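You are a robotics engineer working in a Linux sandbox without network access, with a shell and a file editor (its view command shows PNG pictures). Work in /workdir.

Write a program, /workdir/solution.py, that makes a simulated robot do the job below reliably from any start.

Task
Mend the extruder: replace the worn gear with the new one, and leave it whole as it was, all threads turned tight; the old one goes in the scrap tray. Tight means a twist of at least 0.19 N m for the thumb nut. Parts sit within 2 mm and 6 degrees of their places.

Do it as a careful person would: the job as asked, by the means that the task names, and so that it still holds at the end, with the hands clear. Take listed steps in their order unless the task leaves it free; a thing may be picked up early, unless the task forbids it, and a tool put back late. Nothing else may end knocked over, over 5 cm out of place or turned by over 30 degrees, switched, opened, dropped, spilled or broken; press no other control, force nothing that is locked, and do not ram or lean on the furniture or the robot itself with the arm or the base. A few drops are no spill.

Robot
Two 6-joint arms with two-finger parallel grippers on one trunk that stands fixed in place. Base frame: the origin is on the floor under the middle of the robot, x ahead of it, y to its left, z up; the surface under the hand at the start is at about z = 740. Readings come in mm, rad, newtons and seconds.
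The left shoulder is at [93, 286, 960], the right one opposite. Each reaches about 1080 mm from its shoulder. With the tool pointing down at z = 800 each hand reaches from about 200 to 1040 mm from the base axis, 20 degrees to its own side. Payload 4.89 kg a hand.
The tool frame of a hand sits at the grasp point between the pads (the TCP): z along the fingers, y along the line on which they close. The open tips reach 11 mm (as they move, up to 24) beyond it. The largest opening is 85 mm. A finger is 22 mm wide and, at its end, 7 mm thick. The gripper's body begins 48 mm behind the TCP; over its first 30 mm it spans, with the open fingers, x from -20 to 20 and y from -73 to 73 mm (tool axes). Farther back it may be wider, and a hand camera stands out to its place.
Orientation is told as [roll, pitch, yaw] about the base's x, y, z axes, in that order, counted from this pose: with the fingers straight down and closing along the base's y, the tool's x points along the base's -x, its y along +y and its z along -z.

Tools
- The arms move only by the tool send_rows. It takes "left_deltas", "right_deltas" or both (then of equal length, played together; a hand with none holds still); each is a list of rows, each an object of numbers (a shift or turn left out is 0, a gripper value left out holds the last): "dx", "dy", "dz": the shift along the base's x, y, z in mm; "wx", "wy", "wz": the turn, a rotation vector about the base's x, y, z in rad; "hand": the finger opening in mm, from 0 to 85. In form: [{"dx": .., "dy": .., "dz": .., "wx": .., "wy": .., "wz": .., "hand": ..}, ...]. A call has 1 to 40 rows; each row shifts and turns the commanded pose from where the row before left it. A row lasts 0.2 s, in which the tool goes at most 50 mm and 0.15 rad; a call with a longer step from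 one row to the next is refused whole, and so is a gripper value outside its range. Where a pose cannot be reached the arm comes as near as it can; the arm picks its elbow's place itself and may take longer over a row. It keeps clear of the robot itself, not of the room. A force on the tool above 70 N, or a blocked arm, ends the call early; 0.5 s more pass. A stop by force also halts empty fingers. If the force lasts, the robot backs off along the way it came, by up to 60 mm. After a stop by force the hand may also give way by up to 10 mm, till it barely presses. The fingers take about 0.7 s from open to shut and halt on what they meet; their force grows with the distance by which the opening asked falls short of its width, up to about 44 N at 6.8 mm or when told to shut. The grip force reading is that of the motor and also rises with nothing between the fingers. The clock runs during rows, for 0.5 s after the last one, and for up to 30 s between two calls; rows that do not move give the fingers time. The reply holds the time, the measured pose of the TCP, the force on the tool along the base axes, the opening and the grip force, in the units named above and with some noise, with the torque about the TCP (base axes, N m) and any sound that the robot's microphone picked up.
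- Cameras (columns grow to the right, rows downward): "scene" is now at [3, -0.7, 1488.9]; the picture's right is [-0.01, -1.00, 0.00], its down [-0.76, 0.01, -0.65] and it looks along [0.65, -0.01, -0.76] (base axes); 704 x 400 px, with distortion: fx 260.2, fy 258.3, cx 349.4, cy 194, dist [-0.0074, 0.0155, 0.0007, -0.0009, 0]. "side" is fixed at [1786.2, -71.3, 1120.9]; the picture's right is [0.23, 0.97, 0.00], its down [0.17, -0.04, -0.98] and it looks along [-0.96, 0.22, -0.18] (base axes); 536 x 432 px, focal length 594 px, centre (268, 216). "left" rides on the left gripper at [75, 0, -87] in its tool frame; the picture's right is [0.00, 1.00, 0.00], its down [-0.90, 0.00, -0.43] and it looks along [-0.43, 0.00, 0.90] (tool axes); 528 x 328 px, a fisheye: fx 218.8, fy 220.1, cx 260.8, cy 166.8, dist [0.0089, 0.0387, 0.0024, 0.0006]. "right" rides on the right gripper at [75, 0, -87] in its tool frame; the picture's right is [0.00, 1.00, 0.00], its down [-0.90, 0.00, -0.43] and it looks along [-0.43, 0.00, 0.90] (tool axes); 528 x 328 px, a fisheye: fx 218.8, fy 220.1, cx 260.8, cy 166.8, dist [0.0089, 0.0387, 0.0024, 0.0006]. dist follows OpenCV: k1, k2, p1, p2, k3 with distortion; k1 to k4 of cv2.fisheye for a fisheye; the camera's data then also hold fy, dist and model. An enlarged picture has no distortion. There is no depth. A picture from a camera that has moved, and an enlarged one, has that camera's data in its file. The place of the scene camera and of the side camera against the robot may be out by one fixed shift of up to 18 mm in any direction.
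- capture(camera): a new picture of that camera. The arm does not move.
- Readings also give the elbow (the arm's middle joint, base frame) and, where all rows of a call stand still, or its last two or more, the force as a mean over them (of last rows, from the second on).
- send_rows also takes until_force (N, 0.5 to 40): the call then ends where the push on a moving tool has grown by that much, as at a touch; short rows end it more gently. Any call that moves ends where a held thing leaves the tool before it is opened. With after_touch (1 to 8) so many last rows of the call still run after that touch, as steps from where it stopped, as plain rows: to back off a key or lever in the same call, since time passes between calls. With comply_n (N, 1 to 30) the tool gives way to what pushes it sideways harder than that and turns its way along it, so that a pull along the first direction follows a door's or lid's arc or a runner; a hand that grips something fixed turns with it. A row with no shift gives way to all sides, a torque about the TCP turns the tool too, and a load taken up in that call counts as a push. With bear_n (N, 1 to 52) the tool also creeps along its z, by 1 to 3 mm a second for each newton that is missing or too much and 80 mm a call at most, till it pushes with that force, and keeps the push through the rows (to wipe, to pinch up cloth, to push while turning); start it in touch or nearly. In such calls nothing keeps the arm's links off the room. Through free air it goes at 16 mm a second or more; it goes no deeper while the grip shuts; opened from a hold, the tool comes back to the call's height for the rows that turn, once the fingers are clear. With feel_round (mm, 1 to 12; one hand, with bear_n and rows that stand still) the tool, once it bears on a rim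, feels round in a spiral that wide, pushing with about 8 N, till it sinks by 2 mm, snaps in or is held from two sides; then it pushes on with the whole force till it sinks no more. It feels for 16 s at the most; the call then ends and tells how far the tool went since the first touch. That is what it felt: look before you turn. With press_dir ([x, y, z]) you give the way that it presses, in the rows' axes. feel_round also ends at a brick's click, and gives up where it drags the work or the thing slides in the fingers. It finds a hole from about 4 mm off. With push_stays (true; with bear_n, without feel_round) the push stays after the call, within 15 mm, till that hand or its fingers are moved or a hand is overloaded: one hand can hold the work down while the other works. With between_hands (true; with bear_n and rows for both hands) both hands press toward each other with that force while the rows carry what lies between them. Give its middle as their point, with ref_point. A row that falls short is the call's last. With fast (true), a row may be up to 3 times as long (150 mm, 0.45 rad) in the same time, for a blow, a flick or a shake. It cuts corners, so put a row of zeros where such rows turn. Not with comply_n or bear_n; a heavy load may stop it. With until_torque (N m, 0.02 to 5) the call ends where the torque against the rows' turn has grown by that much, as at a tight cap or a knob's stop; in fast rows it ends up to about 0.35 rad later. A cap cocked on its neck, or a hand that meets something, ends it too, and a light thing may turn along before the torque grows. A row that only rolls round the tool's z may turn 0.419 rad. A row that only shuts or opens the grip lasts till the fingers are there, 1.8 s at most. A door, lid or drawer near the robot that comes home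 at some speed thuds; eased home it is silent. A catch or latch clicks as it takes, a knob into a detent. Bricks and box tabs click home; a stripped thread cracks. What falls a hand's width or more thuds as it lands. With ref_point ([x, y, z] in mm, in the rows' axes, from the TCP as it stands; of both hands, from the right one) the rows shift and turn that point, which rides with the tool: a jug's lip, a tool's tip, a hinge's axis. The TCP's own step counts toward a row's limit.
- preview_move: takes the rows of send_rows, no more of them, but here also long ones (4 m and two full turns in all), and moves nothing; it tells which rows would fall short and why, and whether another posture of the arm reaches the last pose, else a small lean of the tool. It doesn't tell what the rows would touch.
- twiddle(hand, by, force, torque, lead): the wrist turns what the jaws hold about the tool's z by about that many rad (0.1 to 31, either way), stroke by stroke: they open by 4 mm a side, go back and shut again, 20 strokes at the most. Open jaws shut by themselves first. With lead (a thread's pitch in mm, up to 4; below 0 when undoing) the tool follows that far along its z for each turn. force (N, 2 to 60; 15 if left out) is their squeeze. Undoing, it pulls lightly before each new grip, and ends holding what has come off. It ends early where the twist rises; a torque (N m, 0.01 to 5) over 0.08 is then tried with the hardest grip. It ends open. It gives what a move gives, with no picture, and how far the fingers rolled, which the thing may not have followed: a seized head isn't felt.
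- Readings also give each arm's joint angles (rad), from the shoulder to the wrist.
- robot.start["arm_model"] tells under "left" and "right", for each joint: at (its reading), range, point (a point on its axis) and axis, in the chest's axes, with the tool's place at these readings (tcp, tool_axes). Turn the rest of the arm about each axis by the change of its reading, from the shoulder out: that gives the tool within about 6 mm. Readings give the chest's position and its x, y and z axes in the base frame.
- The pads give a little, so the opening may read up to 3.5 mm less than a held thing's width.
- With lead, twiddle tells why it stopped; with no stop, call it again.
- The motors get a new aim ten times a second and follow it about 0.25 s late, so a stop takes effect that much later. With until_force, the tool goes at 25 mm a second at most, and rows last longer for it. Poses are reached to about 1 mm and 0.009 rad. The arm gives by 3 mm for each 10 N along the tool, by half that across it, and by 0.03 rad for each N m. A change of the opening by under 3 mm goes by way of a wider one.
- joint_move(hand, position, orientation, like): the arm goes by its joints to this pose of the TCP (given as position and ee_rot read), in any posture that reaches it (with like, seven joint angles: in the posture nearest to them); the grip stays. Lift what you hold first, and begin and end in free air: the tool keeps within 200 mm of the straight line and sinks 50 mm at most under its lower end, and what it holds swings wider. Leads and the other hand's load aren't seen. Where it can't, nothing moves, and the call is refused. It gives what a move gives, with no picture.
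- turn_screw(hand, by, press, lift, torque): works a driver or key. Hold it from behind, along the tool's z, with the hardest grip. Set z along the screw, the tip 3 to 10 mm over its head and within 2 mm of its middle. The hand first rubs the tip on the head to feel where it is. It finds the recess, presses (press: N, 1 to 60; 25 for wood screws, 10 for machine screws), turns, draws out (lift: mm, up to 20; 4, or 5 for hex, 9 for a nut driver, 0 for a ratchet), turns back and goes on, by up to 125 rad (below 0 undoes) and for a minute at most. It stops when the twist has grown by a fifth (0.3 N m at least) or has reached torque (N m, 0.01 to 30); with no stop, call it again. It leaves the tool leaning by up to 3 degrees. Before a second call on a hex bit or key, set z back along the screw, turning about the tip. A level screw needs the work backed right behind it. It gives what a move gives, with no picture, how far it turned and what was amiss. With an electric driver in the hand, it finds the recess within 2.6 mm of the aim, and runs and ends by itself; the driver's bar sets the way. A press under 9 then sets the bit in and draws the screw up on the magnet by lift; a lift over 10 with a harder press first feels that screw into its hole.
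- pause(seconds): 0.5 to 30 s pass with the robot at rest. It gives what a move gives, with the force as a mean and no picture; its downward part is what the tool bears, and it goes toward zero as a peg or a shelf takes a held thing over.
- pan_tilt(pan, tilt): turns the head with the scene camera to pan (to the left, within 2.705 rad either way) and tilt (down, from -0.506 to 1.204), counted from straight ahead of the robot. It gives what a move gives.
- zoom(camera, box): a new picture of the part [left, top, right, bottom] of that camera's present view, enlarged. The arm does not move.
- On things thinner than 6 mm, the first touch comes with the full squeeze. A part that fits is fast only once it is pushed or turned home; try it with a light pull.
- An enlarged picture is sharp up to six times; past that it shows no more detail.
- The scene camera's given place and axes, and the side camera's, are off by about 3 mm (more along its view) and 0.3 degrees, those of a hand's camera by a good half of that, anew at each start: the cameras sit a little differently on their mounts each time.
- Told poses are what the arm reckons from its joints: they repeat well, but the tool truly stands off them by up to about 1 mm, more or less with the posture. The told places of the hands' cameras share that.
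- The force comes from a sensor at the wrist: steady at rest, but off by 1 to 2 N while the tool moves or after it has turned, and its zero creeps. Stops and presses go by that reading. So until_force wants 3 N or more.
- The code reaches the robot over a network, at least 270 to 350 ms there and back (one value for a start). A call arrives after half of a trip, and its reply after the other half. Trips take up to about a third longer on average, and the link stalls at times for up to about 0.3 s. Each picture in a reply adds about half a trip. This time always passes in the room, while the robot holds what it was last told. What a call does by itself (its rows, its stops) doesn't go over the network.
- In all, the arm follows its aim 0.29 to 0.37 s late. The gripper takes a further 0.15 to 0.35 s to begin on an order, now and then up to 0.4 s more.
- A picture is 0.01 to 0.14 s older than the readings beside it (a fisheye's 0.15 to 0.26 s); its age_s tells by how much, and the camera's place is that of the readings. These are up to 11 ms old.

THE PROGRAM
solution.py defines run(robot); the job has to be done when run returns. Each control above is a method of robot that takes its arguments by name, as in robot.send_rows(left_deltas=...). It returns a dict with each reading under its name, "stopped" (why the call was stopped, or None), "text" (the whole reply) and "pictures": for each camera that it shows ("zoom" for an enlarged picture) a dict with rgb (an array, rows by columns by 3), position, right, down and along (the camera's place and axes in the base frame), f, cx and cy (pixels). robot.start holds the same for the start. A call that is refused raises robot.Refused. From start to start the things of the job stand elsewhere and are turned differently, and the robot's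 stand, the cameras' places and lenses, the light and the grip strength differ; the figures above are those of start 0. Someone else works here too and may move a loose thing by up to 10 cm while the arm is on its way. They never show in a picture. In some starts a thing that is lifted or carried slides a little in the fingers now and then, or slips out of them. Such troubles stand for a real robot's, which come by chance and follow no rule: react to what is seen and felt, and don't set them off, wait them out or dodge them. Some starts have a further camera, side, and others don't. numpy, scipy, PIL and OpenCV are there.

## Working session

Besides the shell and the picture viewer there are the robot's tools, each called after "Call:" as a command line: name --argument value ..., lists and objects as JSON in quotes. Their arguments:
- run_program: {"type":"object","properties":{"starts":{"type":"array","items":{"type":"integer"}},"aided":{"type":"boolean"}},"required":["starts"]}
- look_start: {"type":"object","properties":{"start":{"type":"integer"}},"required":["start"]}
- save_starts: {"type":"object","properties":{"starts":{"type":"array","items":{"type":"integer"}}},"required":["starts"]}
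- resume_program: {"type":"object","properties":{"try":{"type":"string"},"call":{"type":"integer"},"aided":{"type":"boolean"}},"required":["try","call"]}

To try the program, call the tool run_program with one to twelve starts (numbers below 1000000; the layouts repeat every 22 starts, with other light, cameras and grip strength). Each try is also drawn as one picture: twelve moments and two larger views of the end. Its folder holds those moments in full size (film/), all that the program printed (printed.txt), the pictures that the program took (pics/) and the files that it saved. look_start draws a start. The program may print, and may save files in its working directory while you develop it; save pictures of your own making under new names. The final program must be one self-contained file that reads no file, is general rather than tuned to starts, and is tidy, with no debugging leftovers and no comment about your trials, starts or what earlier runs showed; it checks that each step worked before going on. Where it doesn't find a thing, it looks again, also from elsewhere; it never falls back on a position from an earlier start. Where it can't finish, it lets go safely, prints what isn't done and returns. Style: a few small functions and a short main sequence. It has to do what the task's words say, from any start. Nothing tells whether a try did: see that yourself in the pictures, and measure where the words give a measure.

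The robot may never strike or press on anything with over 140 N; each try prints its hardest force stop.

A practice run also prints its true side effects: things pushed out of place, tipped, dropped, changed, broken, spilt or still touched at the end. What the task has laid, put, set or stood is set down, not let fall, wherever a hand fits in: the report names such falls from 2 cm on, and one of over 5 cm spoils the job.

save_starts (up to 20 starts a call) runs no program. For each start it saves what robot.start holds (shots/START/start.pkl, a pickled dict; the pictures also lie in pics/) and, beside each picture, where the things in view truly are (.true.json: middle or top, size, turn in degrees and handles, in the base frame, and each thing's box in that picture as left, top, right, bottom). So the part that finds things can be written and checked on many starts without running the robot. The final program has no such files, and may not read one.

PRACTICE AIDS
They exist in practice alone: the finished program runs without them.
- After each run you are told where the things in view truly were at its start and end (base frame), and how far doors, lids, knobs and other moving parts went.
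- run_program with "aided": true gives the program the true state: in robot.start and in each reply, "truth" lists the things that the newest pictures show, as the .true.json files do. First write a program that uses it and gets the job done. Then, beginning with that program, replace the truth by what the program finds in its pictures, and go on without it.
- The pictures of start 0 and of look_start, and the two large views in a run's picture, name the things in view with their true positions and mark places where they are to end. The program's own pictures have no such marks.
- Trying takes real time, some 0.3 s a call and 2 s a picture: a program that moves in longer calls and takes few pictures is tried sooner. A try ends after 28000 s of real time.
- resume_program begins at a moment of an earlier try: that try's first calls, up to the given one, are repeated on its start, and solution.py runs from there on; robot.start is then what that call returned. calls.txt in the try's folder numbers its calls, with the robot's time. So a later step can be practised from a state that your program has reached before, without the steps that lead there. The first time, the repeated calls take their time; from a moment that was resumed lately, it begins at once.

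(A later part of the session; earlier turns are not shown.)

View /workdir/pics/a.png

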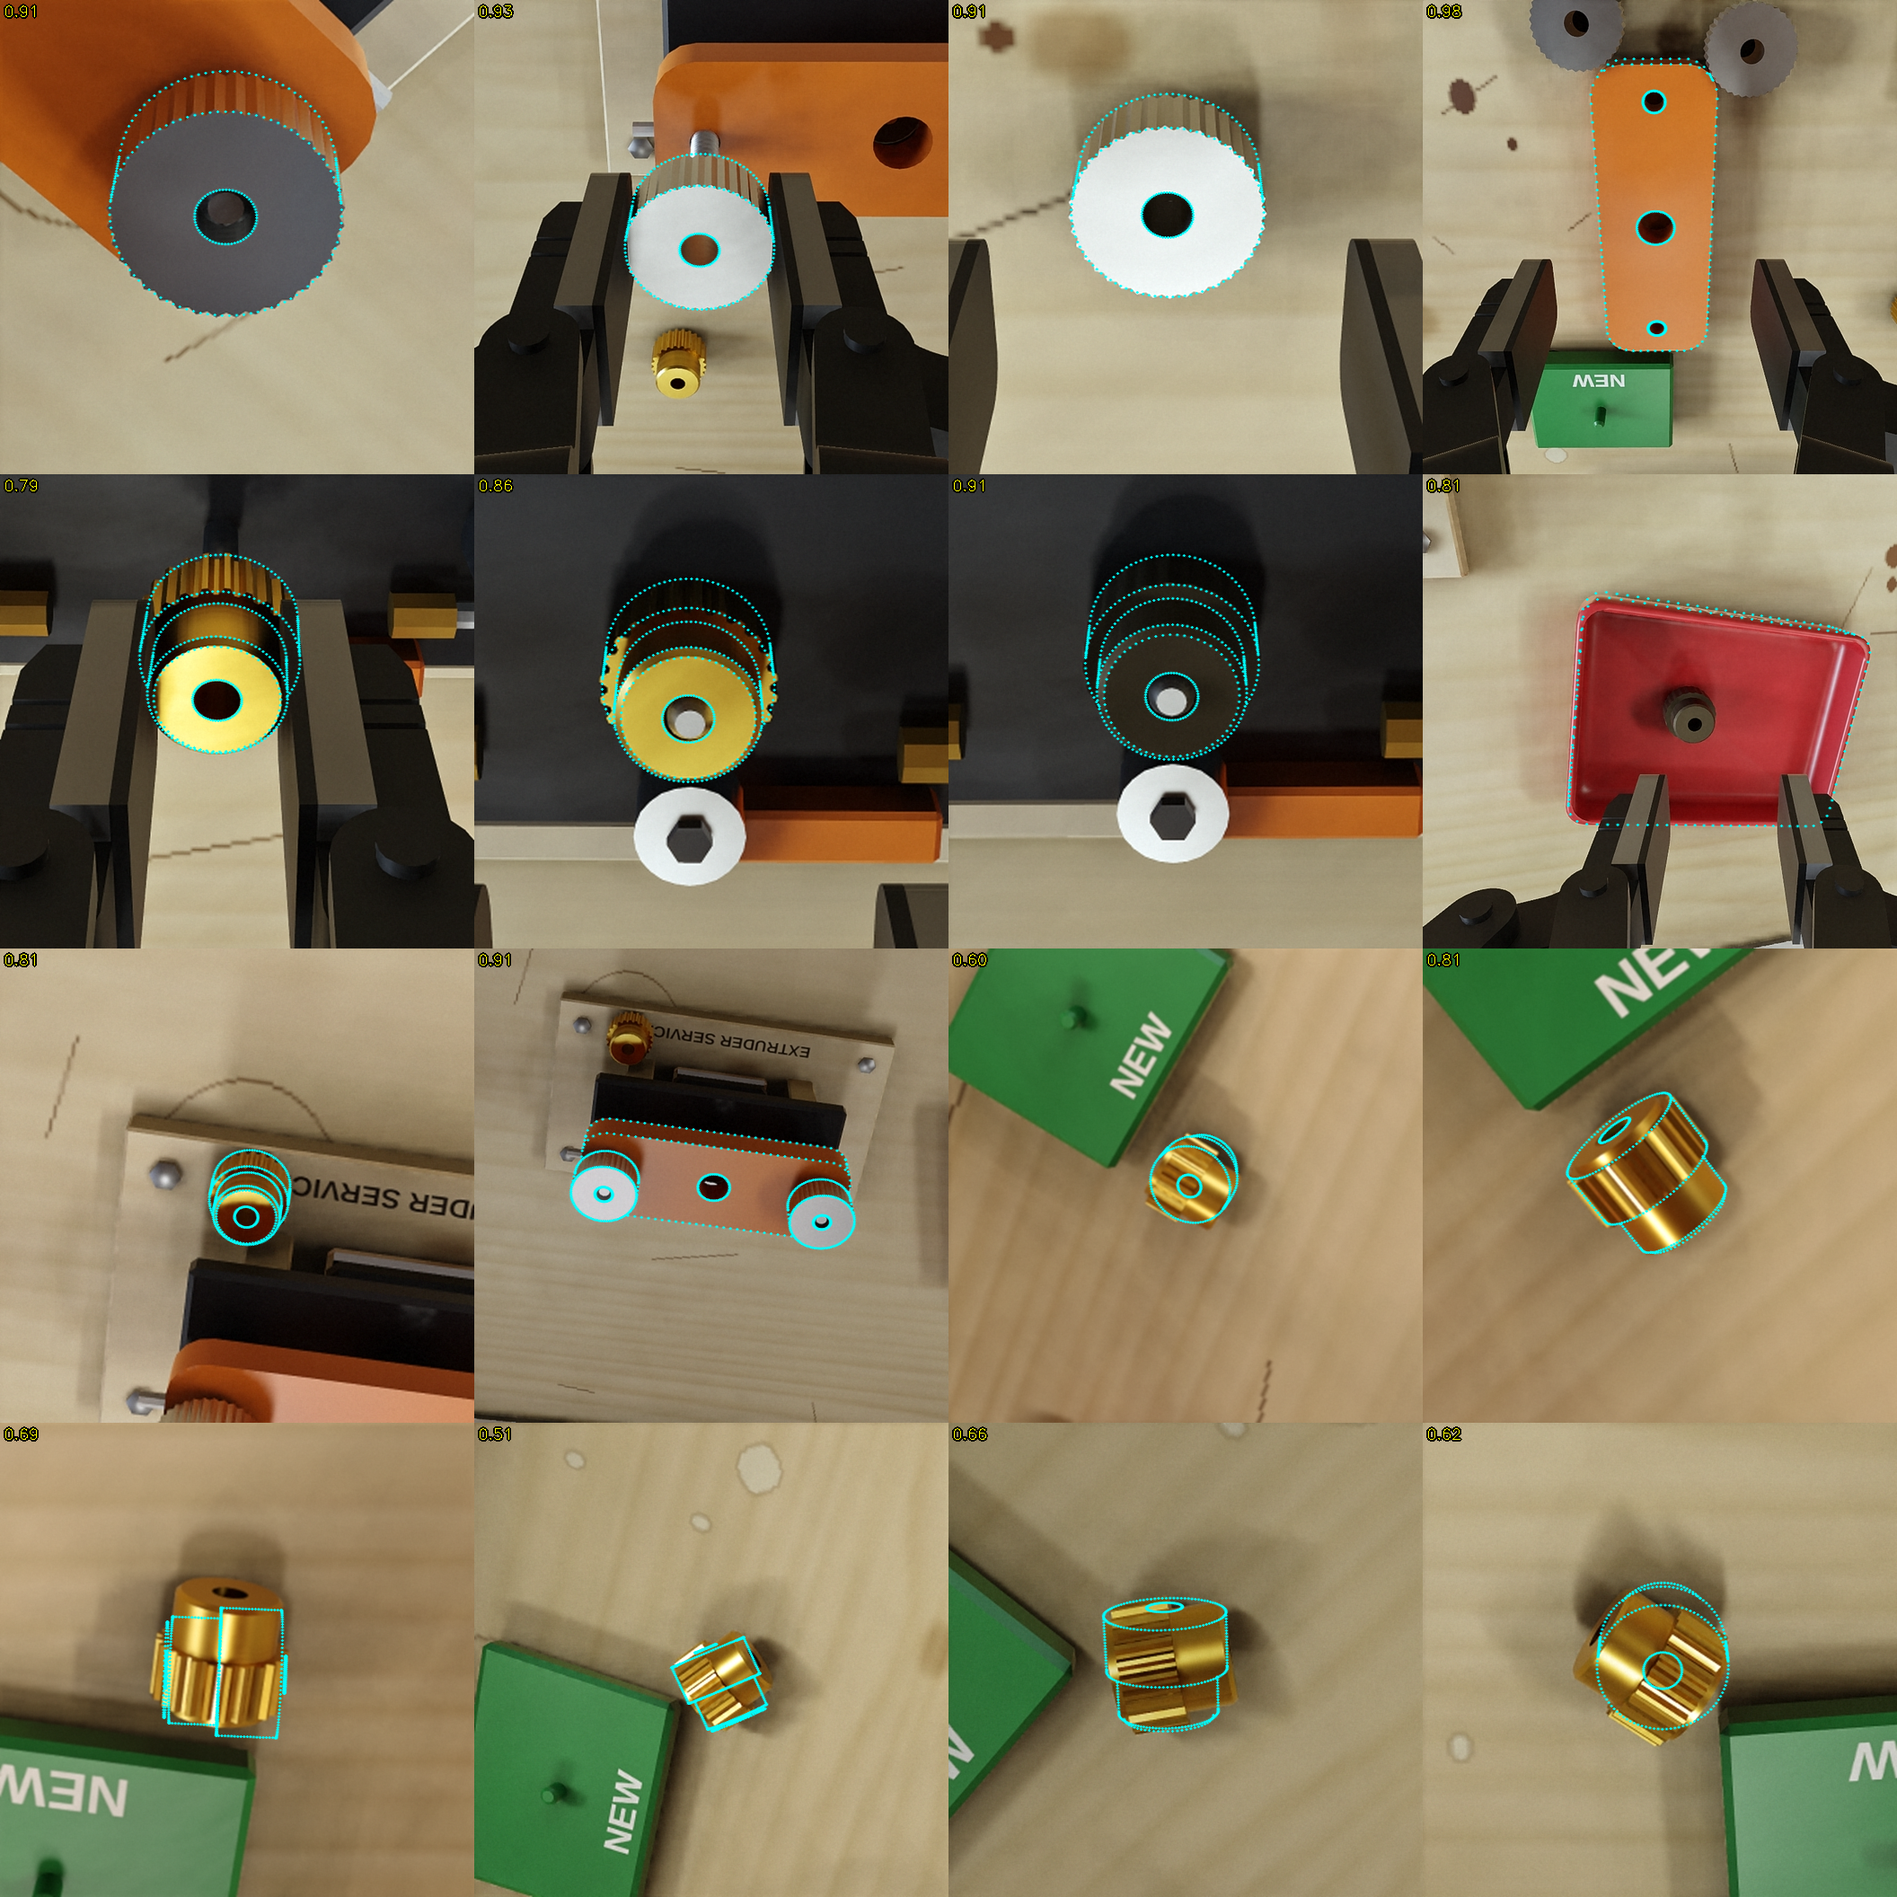

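```bash
cd /workdir; ls; ls dev runs; cat dev/p1_vision.py
```

```text
dev
pics
runs
shots
solution.py
start0
dev:
base.py
meas.py
mont.py
p1_vision.py
tab.py
tv.py

runs:
002_start1
004_start1
005_start1
006_start1
007_start1
008_start1
009_start1
010_start1
011_start1
012_start19
012_start3
012_start4
"""Replace the worn drive gear of the extruder.

Lengths are in mm, angles in rad. A pose is a 4 x 4 matrix in the base frame. A hand's
frame has its origin at the TCP, x away from the camera, y along the closing line, z up.
"""
from dataclasses import dataclass

import cv2
import numpy as np
from scipy.optimize import least_squares
from scipy.spatial.transform import Rotation

BENCH = 740.0
UP = np.array([0.0, 0.0, 1.0])


class Unfinished(Exception):
    """A step cannot be completed."""


# ---------------------------------------------------------------- geometry

def pose_of(position, yaw=0.0, pitch=0.0, roll=0.0):
    pose = np.eye(4)
    pose[:3, :3] = Rotation.from_euler("xyz", [roll, pitch, yaw]).as_matrix()
    pose[:3, 3] = position
    return pose


def to_base(pose, points):
    return np.asarray(points) @ pose[:3, :3].T + pose[:3, 3]


def to_local(pose, points):
    return (np.asarray(points) - pose[:3, 3]) @ pose[:3, :3]


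def nudged(pose, change):
    """The pose shifted by change[:3] and turned about its origin by change[3:]."""
    moved = pose.copy()
    moved[:3, 3] += change[:3]
    moved[:3, :3] = Rotation.from_rotvec(change[3:]).as_matrix() @ pose[:3, :3]
    return moved


def at_height(point, z):
    return np.array([point[0], point[1], z], float)


def heading(vector):
    return np.arctan2(vector[1], vector[0])


def wrap(angle, period=2 * np.pi):
    return (angle + period / 2) % period - period / 2


def apart(a, b):
    """Distance between two points as seen from above."""
    return np.hypot(a[0] - b[0], a[1] - b[1])


def unit(vectors):
    return vectors / (np.linalg.norm(vectors, axis=-1, keepdims=True) + 1e-12)


# ---------------------------------------------------------------- shapes

def rounded_outline(x, half_x, half_y, radius, count):
    """Evenly spaced points of a rounded rectangle about (x, 0), with their tangents."""
    angles = (np.arange(241) + 0.5) * np.pi / 120
    ring = np.c_[np.cos(angles), np.sin(angles), 0 * angles]
    line = radius * ring + np.sign(ring) * [half_x - radius, half_y - radius, 0] + [x, 0, 0]
    way = np.r_[0, np.cumsum(np.linalg.norm(np.diff(line, axis=0), axis=1))]
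    stops = np.linspace(0, way[-1], count, endpoint=False)
    points = np.stack([np.interp(stops, way, column) for column in line.T], 1)
    return points, unit(np.roll(points, -1, 0) - np.roll(points, 1, 0))


class Shape:
    """A solid made of prisms (x, half length, half width, corner radius, foot, top), with
    further visible circles (x, radius, z) such as the mouths of bores."""

    def __init__(self, prisms, circles=()):
        self.prisms = prisms
        self.radius = max(abs(x) + r + np.hypot(a - r, b - r) for x, a, b, r, _, _ in prisms)
        self.foot = min(prism[4] for prism in prisms)
        self.top = max(prism[5] for prism in prisms)
        self.round = all(prism[1] == prism[3] for prism in prisms)
        self.walls = [rounded_outline(*prism[:4], 97) for prism in prisms]
        rims = [(points + z * UP, tangents)
                for (points, tangents), prism in zip(self.walls, prisms) for z in prism[4:]]
        for x, radius, z in circles:
            points, tangents = rounded_outline(x, radius, radius, radius, 60)
            rims.append((points + z * UP, tangents))
        self.points = np.vstack([points for points, _ in rims])
        self.tangents = np.vstack([tangents for _, tangents in rims])

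    def contains(self, points, margin=-0.05):
        inside = np.zeros(points.shape[:-1], bool)
        for x, half_x, half_y, radius, foot, top in self.prisms:
            dx = np.maximum(np.abs(points[..., 0] - x) - half_x + radius, 0)
            dy = np.maximum(np.abs(points[..., 1]) - half_y + radius, 0)
            inside |= ((np.hypot(dx, dy) < radius + margin)
                       & (points[..., 2] > foot - margin) & (points[..., 2] < top + margin))
        return inside

    def edges(self, pose, eye):
        """Points and tangents, in the base frame, of the edges that show from eye."""
        eye = to_local(pose, eye)
        points, tangents = [self.points], [self.tangents]
        for (wall, along), prism in zip(self.walls, self.prisms):
            facing = np.cross(eye - wall, along)[:, 2] > 0
            heights = np.arange(prism[4] + 0.5, prism[5], self.radius / 20)
            for point in wall[facing != np.roll(facing, 1)]:
                points.append(point + np.outer(heights, UP))
                tangents.append(np.tile(UP, (len(heights), 1)))
        points, tangents = np.vstack(points), np.vstack(tangents)
        sight = points + np.geomspace(0.4, 50, 14)[:, None, None] * unit(eye - points)
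        shown = ~self.contains(sight).any(0)
        return to_base(pose, points[shown]), tangents[shown] @ pose[:3, :3].T

    def lowest(self, pose):
        return to_base(pose, self.points)[:, 2].min()


def disc(radius, foot, top, x=0.0):
    return x, radius, radius, radius, foot, top


STUDS = (-43.0, 43.0)
NUT = Shape([disc(8, -7, -4), disc(12.7, -4, 7)], [(0, 3.4, -7), (0, 3.4, 7)])
GEAR = Shape([disc(9.6, -8, 1), disc(8, 1, 8.2)], [(0, 2.8, -9), (0, 2.8, 9), (0, 7.2, 9)])
COVER = Shape([(0, 54, 19, 10, -5.5, 5.5)], [(0, 6.4, 5.5)] + [(x, 3.35, 5.5) for x in STUDS])
TRAY = Shape([(0, 55, 42.5, 8, -11, 11)])
CLOSED = Shape(COVER.prisms + [disc(12.7, 8.5, 19.5, x) for x in STUDS],
               [(0, 6.4, 5.5)] + [(x, 3.4, 19.5) for x in STUDS])


# ---------------------------------------------------------------- pictures

def project(picture, points):
    """Pixel (column, row) at which each point shows."""
    rays = np.asarray(points, float) - picture["position"]
    x, y, z = (rays @ picture[axis] for axis in ("right", "down", "along"))
    k = picture.get("dist", np.zeros(4))
    across = np.hypot(x, y) + 1e-9
    if picture.get("model") == "fisheye":
        t = np.arctan2(across, z)
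        spread = t * (1 + k[0] * t**2 + k[1] * t**4 + k[2] * t**6 + k[3] * t**8)
    else:
        t = across / np.maximum(z, 1e-3)
        spread = t * (1 + k[0] * np.minimum(t, 2)**2 + k[1] * np.minimum(t, 2)**4)
    column = picture["cx"] + picture["f"] * spread * x / across
    row = picture["cy"] + picture.get("fy", picture["f"]) * spread * y / across
    return np.stack([column, row], -1) - 0.5


def along_sight(picture, points, z):
    """Where the lines of sight through the points meet the level z."""
    rays = np.asarray(points, float) - picture["position"]
    return picture["position"] + rays * (z - picture["position"][2]) / rays[..., 2:]


def sample(image, pixels, border=cv2.BORDER_REPLICATE):
    pixels = np.clip(pixels, -9, 9999).astype(np.float32)
    return cv2.remap(image, pixels[..., 0], pixels[..., 1], cv2.INTER_LINEAR, borderMode=border)


def level_grid(centre, reach, cell):
    """Points of a level square about centre: x grows with the column, y with the row."""
    steps = cell * np.arange(-int(reach / cell), int(reach / cell) + 1)
    x, y = np.meshgrid(steps, steps)
    return np.dstack([x, y, 0 * x]) + centre


def shades(picture):
    """The picture on a scale on which contrast depends little on the light."""
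    if "shades" not in picture:
        rgb = cv2.GaussianBlur(picture["rgb"].astype(np.float32), (0, 0), 0.8)
        picture["shades"] = np.log(rgb + np.float32(0.3 * rgb.mean() + 1))
    return picture["shades"]


def edge_field(picture, grid):
    """Edge directions on the grid, as the cosine and sine of twice the normal's angle."""
    view = cv2.GaussianBlur(sample(shades(picture), project(picture, grid)), (0, 0), 1.0)
    gy, gx = np.gradient(view, axis=(0, 1))
    field = np.dstack([(gx * gx - gy * gy).mean(2), (2 * gx * gy).mean(2)])
    power = (gx * gx + gy * gy).mean(2)
    return field / (0.5 * power + 0.5 * cv2.GaussianBlur(power, (0, 0), 2.0) + 2e-4)[..., None]


def best_matches(picture, shape, poses, reach):
    """Slide each pose about on its level; return them where they match best, best first."""
    centre = poses[0][:3, 3]
    pixel = np.linalg.norm(centre - picture["position"]) / picture["f"]
    cell = max(0.25 + shape.radius / 80, 0.7 * pixel)
    size = int((shape.radius + 2 * shape.top) / cell)
    field = edge_field(picture, level_grid(centre, size * cell + reach, cell))
    matches = []
    for pose in poses:
        points, tangents = shape.edges(pose, picture["position"])
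        flat = along_sight(picture, points, centre[2])
        twice = 2 * heading((along_sight(picture, points + tangents, centre[2]) - flat).T)
        cells = np.clip(np.rint((flat - centre) / cell).astype(int) + size, 0, 2 * size)
        stencil = np.zeros((2 * size + 1, 2 * size + 1, 2), np.float32)
        np.add.at(stencil, (cells[:, 1], cells[:, 0]), -np.c_[np.cos(twice), np.sin(twice)])
        scores = cv2.matchTemplate(field, stencil, cv2.TM_CCORR) / len(points)
        _, score, _, spot = cv2.minMaxLoc(scores)
        shift = cell * (np.array(spot) - len(scores) // 2)
        matches.append((score, nudged(pose, np.r_[shift, 0, 0, 0, 0])))
    return [pose for _, pose in sorted(matches, key=lambda match: -match[0])]


def nearest_edges(picture, pixels, normals, window):
    """For each pixel, how far along its normal an edge lies, and how distinct it is (0 to 1)."""
    steps = np.arange(-np.ceil(2 * window), np.ceil(2 * window) + 0.1, 0.25)
    line = pixels[:, None] + steps[:, None] * normals[:, None]
    across = normals[:, None, ::-1] * [1, -1]
    slope, sideways = (np.linalg.norm(sample(shades(picture), line + way)
                                      - sample(shades(picture), line - way), axis=2)
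                       for way in (normals[:, None], across))
    crest = (slope >= np.roll(slope, 1, 1)) & (slope >= np.roll(slope, -1, 1)) & (slope > sideways)
    crest[:, [0, -1]] = False
    best = (crest * np.sqrt(slope) * np.exp(-0.5 * (steps / window)**2)).argmax(1)
    strength = (crest * slope)[np.arange(len(best)), best]
    return steps[best], strength**2 / (strength**2 + 0.07**2)


def refine(picture, shape, pose, freedom):
    """Fit the shape's edges to the picture. freedom is the doubt about each of the three
    shifts and turns. Returns the pose and the share of the edges that the picture shows."""
    pixel = np.linalg.norm(pose[:3, 3] - picture["position"]) / picture["f"]
    freedom = np.asarray(freedom, float)
    change = np.zeros(6)
    for window in (1.2, 0.9, 0.6, 0.45, 0.35, 0.35):
        window *= max(1 / pixel, 3.0, shape.radius / 40 / pixel)
        points, tangents = shape.edges(pose, picture["position"])
        pixels = project(picture, points)
        normals = unit(project(picture, points + 0.1 * tangents) - pixels)[:, ::-1] * [1, -1]
        gaps, distinct = nearest_edges(picture, pixels, normals, window)
        motions = [*np.eye(3), *(np.cross(axis, points - pose[:3, 3]) for axis in np.eye(3))]
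        slopes = np.stack([((project(picture, points + 1e-3 * motion) - pixels) * normals).sum(1)
                           for motion in motions], 1) * freedom / 1e-3
        weighted = slopes.T * distinct / (window**2 + gaps**2)
        step = np.linalg.solve(weighted @ slopes + np.eye(6), weighted @ gaps - change)
        change += step
        pose = nudged(pose, step * freedom)
    return pose, np.mean(distinct * (np.abs(gaps) < 1.2 * window))
```

```bash
cd /workdir; cat dev/base.py; cat dev/tv.py; cat dev/tab.py; cat solution.py | tail -80
```

```text
import numpy as np, cv2, pickle, time
T0=time.time()
from scipy.spatial.transform import Rotation as Rot
R0=np.diag([-1.,1.,-1.])
class Arm:
    def __init__(s,robot,side):
        s.robot=robot; s.side=side; s.r=robot.start
    @property
    def pos(s): return np.array(s.r[s.side+'_position'],float)
    @property
    def rot(s): return Rot.from_euler('xyz',s.r[s.side+'_ee_rot'])
    @property
    def force(s): return np.array(s.r[s.side+'_force'],float)
    @property
    def width(s): return s.r[s.side+'_grip_width']
    def show(s,tag=''):
        r=s.r;h=s.side
        print(tag,'t',r['time'],r[h+'_position'],r[h+'_ee_rot'],'F',r[h+'_force'],'Mz',r[h+'_moment'][2],'w',r[h+'_grip_width'],'g',r[h+'_grasp_force'],(r['stopped'] or '')[:75])
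    def rows(s,rows,**k):
        s.r=s.robot.send_rows(**{s.side+'_deltas':rows},**k); return s.r
    def go(s,p,yaw=None,rot=None,hand=None,step=45,**k):
        if rot is None: rot=s.rot if yaw is None else Rot.from_euler('z',yaw)
        d=np.array(p,float)-s.pos; w=(rot*s.rot.inv()).as_rotvec()
        n=int(max(1,np.ceil(np.linalg.norm(d)/step),np.ceil(np.linalg.norm(w)/0.14)))
        row=dict(zip(['dx','dy','dz','wx','wy','wz'],[float(x) for x in np.r_[d,w]/n]))
        if hand is not None: row['hand']=hand
        rows=[row]*n+[{}]
        while rows:
            s.rows(rows[:40],**k); rows=rows[40:]
            if s.r['stopped']: break
        return s.r
    def grip(s,w): return s.rows([{'hand':w},{},{}])
def things(r,name): return [t for t in r['truth'] if t['name']==name] if isinstance(r['truth'],list) else [t for t in r['truth']['things'] if t['name']==name]
def project(pic,P):
    P=np.asarray(P,float)-pic['position']
    x,y,z=P@pic['right'],P@pic['down'],P@pic['along']
    if pic.get('model')=='fisheye':
        r=np.hypot(x,y); t=np.arctan2(r,z); k=pic['dist']
        s=t*(1+k[0]*t**2+k[1]*t**4+k[2]*t**6+k[3]*t**8)/np.maximum(r,1e-9); a,b=x*s,y*s
    else:
        a,b=x/z,y/z
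        if pic.get('model')=='radial':
            k1,k2,p1,p2,k3=pic['dist']; r2=a*a+b*b; s=1+k1*r2+k2*r2**2+k3*r2**3
            a,b=a*s+2*p1*a*b+p2*(r2+2*a*a),b*s+p1*(r2+2*b*b)+2*p2*a*b
    return np.stack([pic['f']*a+pic['cx'],pic.get('fy',pic['f'])*b+pic['cy']],-1)
def camnow(pic0,r0,r,side):
    Ra=Rot.from_euler('xyz',r0[side+'_ee_rot']); Rb=Rot.from_euler('xyz',r[side+'_ee_rot']); D=Rb*Ra.inv()
    p=dict(pic0)
    for k in('right','down','along'): p[k]=D.apply(pic0[k])
    p['position']=D.apply(pic0['position']-np.array(r0[side+'_position']))+r[side+'_position']
    return p
def zoomat(A,P,rad,pic0=None):
    robot=A.robot
    if not hasattr(A,'pic0'):
        if A.side in robot.start.get('pictures',{}) and A.side+'_position' in robot.start: A.pic0=(robot.start['pictures'][A.side],robot.start)
        else: A.pic0=(robot.capture(camera=A.side)['pictures'][A.side],A.r)
    pic=camnow(*A.pic0,A.r,A.side)
    u,v=project(pic,P); h=max(rad*pic['f']/np.linalg.norm(np.array(P)-pic['position']),30)
    r=robot.zoom(camera=A.side,box=[max(0,int(u-h)),max(0,int(v-h)),min(528,int(u+h)),min(328,int(v+h))])
    LOG.append((r['pictures']['zoom'],{k:v for k,v in A.r.items() if k!='pictures'},r.get('truth')))
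    pickle.dump(LOG,open('log.pkl','wb'))
    return r
LOG=[]
def tr(r,*names):
    print('   truth',[(t['name'],t['centre'],t['yaw'],t['tilt']) for t in r.get('truth',[]) if t['name'] in names])
def extra(r):
    print('   |'+' | '.join(l for l in r['text'].split('\n') if not l.startswith(('left_','right_','chest','head','time','left joints','right joints'))))
KEYS=['dx','dy','dz','wx','wy','wz']
class Hand(Arm):
    def __init__(s,robot,side):
        super().__init__(robot,side); s.sync()
    @property
    def twist(s):
        q=s.r[s.side+'_joint angles']; return q[6] if s.side=='left' else -q[6]
    def sync(s):
        q=s.r[s.side+'_joint angles']; y=q[6]-q[0] if s.side=='left' else q[0]-q[6]
        e=s.r[s.side+'_ee_rot'][2]; s.yaw=e+2*np.pi*np.round((y-e)/2/np.pi)
        s.cmd=s.pos; s.lean=(s.rot*Rot.from_euler('z',-s.yaw)).as_rotvec()
    def path(s,p=None,yaw=None,lean=(0,0,0),step=45,hand=None):
        p=s.cmd if p is None else np.array(p,float); yaw=s.yaw if yaw is None else yaw; lean=np.array(lean,float)
        n=int(max(1,np.ceil(np.linalg.norm(p-s.cmd)/step),np.ceil((abs(yaw-s.yaw)+np.linalg.norm(lean-s.lean))/0.145)))
        R=[Rot.from_rotvec(s.lean+(lean-s.lean)*t)*Rot.from_euler('z',s.yaw+(yaw-s.yaw)*t) for t in np.linspace(0,1,n+1)]
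        rows=[dict(zip(KEYS,map(float,np.r_[(p-s.cmd)/n,(b*a.inv()).as_rotvec()]))) for a,b in zip(R,R[1:])]
        if hand is not None: rows[0]['hand']=hand
        s.cmd,s.yaw,s.lean=p,yaw,lean
        return rows
    def roll(s,by,dz=0,step=.415):
        n=int(np.ceil(abs(by)/step)); s.yaw+=by; s.cmd=s.cmd+[0,0,dz]
        return [dict(wz=by/n,dz=dz/n) if dz else dict(wz=by/n)]*n if n else []
    def play(s,rows,tag='',**k):
        while rows:
            s.rows(rows[:40],**k); rows=rows[40:]
            if s.r['stopped']: break
        s.show(tag+' e=%s'%np.round(s.pos-s.cmd,1))
        if 'bear_n' in k or 'sound' in s.r['text'] or 'hear' in s.r['text']: extra(s.r)
        if s.r['stopped'] or 'bear_n' in k or 'comply_n' in k or np.abs(s.pos-s.cmd).max()>.85: s.sync()
        return s.r
    def to(s,p,yaw=None,tag='to',hand=None,step=45,lean=(0,0,0),**k):
        rows=[]
        if yaw is not None and abs(yaw-s.yaw)>.6 and np.linalg.norm(s.lean)<.02: rows=s.path()+s.roll(yaw-s.yaw)
        return s.play(rows+s.path(p,yaw,lean,step,hand),tag,**k)
import sys,pickle,time; sys.path.insert(0,'dev')
from p1_vision import *
from PIL import Image
np.set_printoptions(precision=2,suppress=True,linewidth=200)
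def log(n): return pickle.load(open(f'runs/{n}/log.pkl','rb'))
def draw(pic,shape,pose,txt=''):
    im=pic['rgb'].copy()
    if pose is not None:
        for u,v in project(pic,shape.edges(pose,pic['position'])[0]): cv2.circle(im,(int(u*16),int(v*16)),14,(0,255,255),-1,cv2.LINE_AA,4)
    cv2.putText(im,txt,(4,18),0,.55,(0,0,0),3); cv2.putText(im,txt,(4,18),0,.55,(255,255,0),1)
    return im
def sheet(ims,fn='pics/a.png',nc=4,size=528):
    ims=[cv2.resize(m,(size,size*m.shape[0]//m.shape[1]),interpolation=cv2.INTER_AREA) for m in ims]
    h=max(m.shape[0] for m in ims)
    W=np.zeros((-(-len(ims)//nc)*h,min(nc,len(ims))*size,3),'u1')
    for i,m in enumerate(ims): W[i//nc*h:i//nc*h+m.shape[0],i%nc*size:i%nc*size+size]=m
    Image.fromarray(W).save(fn)
def desc(p): return f"{p[:3,3]} axis tilt {np.degrees(np.arccos(min(1,p[2,2]))):.1f} dir {np.degrees(heading(p[:3,2])):.0f} yaw {np.degrees(heading(p[:3,0])):.1f}"
if __name__=='__main__':
    A,B,C,D=log('007_start1'),log('009_start1'),log('010_start1'),log('011_start1')
    E3,E4,E19=log('012_start3'),log('012_start4'),log('012_start19')
    cases=[(A[0][0],NUT,[800,69,817]),(B[1][0],NUT,[800,70,842]),(B[2][0],NUT,[720,111,747]),(B[9][0],COVER,[660,90,745.5]),
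     (D[3][0],GEAR,[831,39,810]),(D[4][0],GEAR,[831,39,787]),(B[13][0],GEAR,[831,39,787]),(C[3][0],TRAY,[869,-144,751]),
     (E3[1][0],GEAR,[649,-59,758]),(E3[2][0],CLOSED,[704,-53,804.5]),(E4[1][0],GEAR,[733,92,750]),(E4[4][0],GEAR,[733,92,750]),(E4[6][0],GEAR,[733,92,750]),(E19[1][0],GEAR,[626,99,750]),(E19[4][0],GEAR,[626,99,750]),(E19[6][0],GEAR,[626,99,750])]
    ims=[]
    for pic,sh,c in cases:
        t=time.time(); res=[]
        groups=[[pose_of(c)],[pose_of(c,0,np.pi)],[pose_of(c,y,np.pi/2) for y in np.arange(24)*np.pi/12]] if sh.round else [[pose_of(c,y) for y in np.arange(45)*np.pi/45]]
        for g in groups:
            for p in best_matches(pic,sh,g,15)[:3]:
                res.append(refine(pic,sh,p,[3,3,3,.02,.02,.2]))
        p,q=max(res,key=lambda r:r[1]); print(np.array([r[1] for r in res]),desc(p),'%.2fs'%(time.time()-t))
        ims.append(draw(pic,sh,p,'%.2f'%q))
    sheet(ims)
import json,glob,pickle,os,sys
import numpy as np
def truth(s):
    T={}
    for c in ['scene','left','right','side']:
        f=f'shots/{s}/pics/000_{c}.true.json'
        if not os.path.exists(f): continue
        for t in json.load(open(f))['things']:
            k=(t['name'],tuple(t.get('centre',t.get('top'))))
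            T[k]=t
    return list(T.values())
if __name__=='__main__':
  for s in sorted(int(x) for x in os.listdir('shots')):
    if not os.path.exists(f'shots/{s}/start.pkl'): continue
    d=pickle.load(open(f'shots/{s}/start.pkl','rb'))
    print(s,'L',d['left_position'],'R',d['right_position'],d['head pan, tilt'],list(d['pictures']))
    print('    '+'; '.join(f"{t['name']} {[int(v) for v in t.get('centre',t.get('top'))]} {int(t['yaw'])}" + (f" {t['size']}" if t['name'] in('scrap','scrap tray','extruder cover') else '') for t in sorted(truth(s),key=lambda t:t['name']) if t['name'] not in('thumb nut',)))
            s.rows(rows[:40],**k); rows=rows[40:]
            if s.r['stopped']: break
        return s.r
    def grip(s,w): return s.rows([{'hand':w},{},{}])
def things(r,name): return [t for t in r['truth'] if t['name']==name] if isinstance(r['truth'],list) else [t for t in r['truth']['things'] if t['name']==name]
def project(pic,P):
    P=np.asarray(P,float)-pic['position']
    x,y,z=P@pic['right'],P@pic['down'],P@pic['along']
    if pic.get('model')=='fisheye':
        r=np.hypot(x,y); t=np.arctan2(r,z); k=pic['dist']
        s=t*(1+k[0]*t**2+k[1]*t**4+k[2]*t**6+k[3]*t**8)/np.maximum(r,1e-9); a,b=x*s,y*s
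    else:
        a,b=x/z,y/z
        if pic.get('model')=='radial':
            k1,k2,p1,p2,k3=pic['dist']; r2=a*a+b*b; s=1+k1*r2+k2*r2**2+k3*r2**3
            a,b=a*s+2*p1*a*b+p2*(r2+2*a*a),b*s+p1*(r2+2*b*b)+2*p2*a*b
    return np.stack([pic['f']*a+pic['cx'],pic.get('fy',pic['f'])*b+pic['cy']],-1)
def camnow(pic0,r0,r,side):
    Ra=Rot.from_euler('xyz',r0[side+'_ee_rot']); Rb=Rot.from_euler('xyz',r[side+'_ee_rot']); D=Rb*Ra.inv()
    p=dict(pic0)
    for k in('right','down','along'): p[k]=D.apply(pic0[k])
    p['position']=D.apply(pic0['position']-np.array(r0[side+'_position']))+r[side+'_position']
    return p
def zoomat(A,P,rad,pic0=None):
    robot=A.robot
    if not hasattr(A,'pic0'):
        if A.side in robot.start.get('pictures',{}) and A.side+'_position' in robot.start: A.pic0=(robot.start['pictures'][A.side],robot.start)
        else: A.pic0=(robot.capture(camera=A.side)['pictures'][A.side],A.r)
    pic=camnow(*A.pic0,A.r,A.side)
    u,v=project(pic,P); h=max(rad*pic['f']/np.linalg.norm(np.array(P)-pic['position']),30)
    r=robot.zoom(camera=A.side,box=[max(0,int(u-h)),max(0,int(v-h)),min(528,int(u+h)),min(328,int(v+h))])
    LOG.append((r['pictures']['zoom'],{k:v for k,v in A.r.items() if k!='pictures'},r.get('truth')))
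    pickle.dump(LOG,open('log.pkl','wb'))
    return r
LOG=[]
def tr(r,*names):
    print('   truth',[(t['name'],t['centre'],t['yaw'],t['tilt']) for t in r.get('truth',[]) if t['name'] in names])
def extra(r):
    print('   |'+' | '.join(l for l in r['text'].split('\n') if not l.startswith(('left_','right_','chest','head','time','left joints','right joints'))))
KEYS=['dx','dy','dz','wx','wy','wz']
class Hand(Arm):
    def __init__(s,robot,side):
        super().__init__(robot,side); s.sync()
    @property
    def twist(s):
        q=s.r[s.side+'_joint angles']; return q[6] if s.side=='left' else -q[6]
    def sync(s):
        q=s.r[s.side+'_joint angles']; y=q[6]-q[0] if s.side=='left' else q[0]-q[6]
        e=s.r[s.side+'_ee_rot'][2]; s.yaw=e+2*np.pi*np.round((y-e)/2/np.pi)
        s.cmd=s.pos; s.lean=(s.rot*Rot.from_euler('z',-s.yaw)).as_rotvec()
    def path(s,p=None,yaw=None,lean=(0,0,0),step=45,hand=None):
        p=s.cmd if p is None else np.array(p,float); yaw=s.yaw if yaw is None else yaw; lean=np.array(lean,float)
        n=int(max(1,np.ceil(np.linalg.norm(p-s.cmd)/step),np.ceil((abs(yaw-s.yaw)+np.linalg.norm(lean-s.lean))/0.145)))
        R=[Rot.from_rotvec(s.lean+(lean-s.lean)*t)*Rot.from_euler('z',s.yaw+(yaw-s.yaw)*t) for t in np.linspace(0,1,n+1)]
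        rows=[dict(zip(KEYS,map(float,np.r_[(p-s.cmd)/n,(b*a.inv()).as_rotvec()]))) for a,b in zip(R,R[1:])]
        if hand is not None: rows[0]['hand']=hand
        s.cmd,s.yaw,s.lean=p,yaw,lean
        return rows
    def roll(s,by,dz=0,step=.415):
        n=int(np.ceil(abs(by)/step)); s.yaw+=by; s.cmd=s.cmd+[0,0,dz]
        return [dict(wz=by/n,dz=dz/n) if dz else dict(wz=by/n)]*n if n else []
    def play(s,rows,tag='',**k):
        while rows:
            s.rows(rows[:40],**k); rows=rows[40:]
            if s.r['stopped']: break
        s.show(tag+' e=%s'%np.round(s.pos-s.cmd,1))
        if 'bear_n' in k or 'sound' in s.r['text'] or 'hear' in s.r['text']: extra(s.r)
        if s.r['stopped'] or 'bear_n' in k or 'comply_n' in k or np.abs(s.pos-s.cmd).max()>.85: s.sync()
        return s.r
    def to(s,p,yaw=None,tag='to',hand=None,step=45,lean=(0,0,0),**k):
        rows=[]
        if yaw is not None and abs(yaw-s.yaw)>.6 and np.linalg.norm(s.lean)<.02: rows=s.path()+s.roll(yaw-s.yaw)
        return s.play(rows+s.path(p,yaw,lean,step,hand),tag,**k)
def run(robot):
    L=Hand(robot,'left'); Z=lambda p,z:np.array([p[0],p[1],z])
    g=np.array(things(robot.start,'new gear')[0]['centre']); c=np.array(things(robot.start,'extruder cover')[0]['centre'])
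    u=(c-[60,420,0])[:2]; u/=np.linalg.norm(u); y=np.arctan2(u[1],u[0])
    L.to(Z(c[:2]-150*u,1040),y); LOG.append((robot.capture(camera='left')['pictures']['left'],{},L.r['truth'])); zoomat(L,g,40); zoomat(L,c,90)
    for yaw in (0,-135):
        L.to(Z(g,875),np.radians(yaw)); LOG.append((robot.capture(camera='left')['pictures']['left'],{},L.r['truth'])); zoomat(L,g,35)
```

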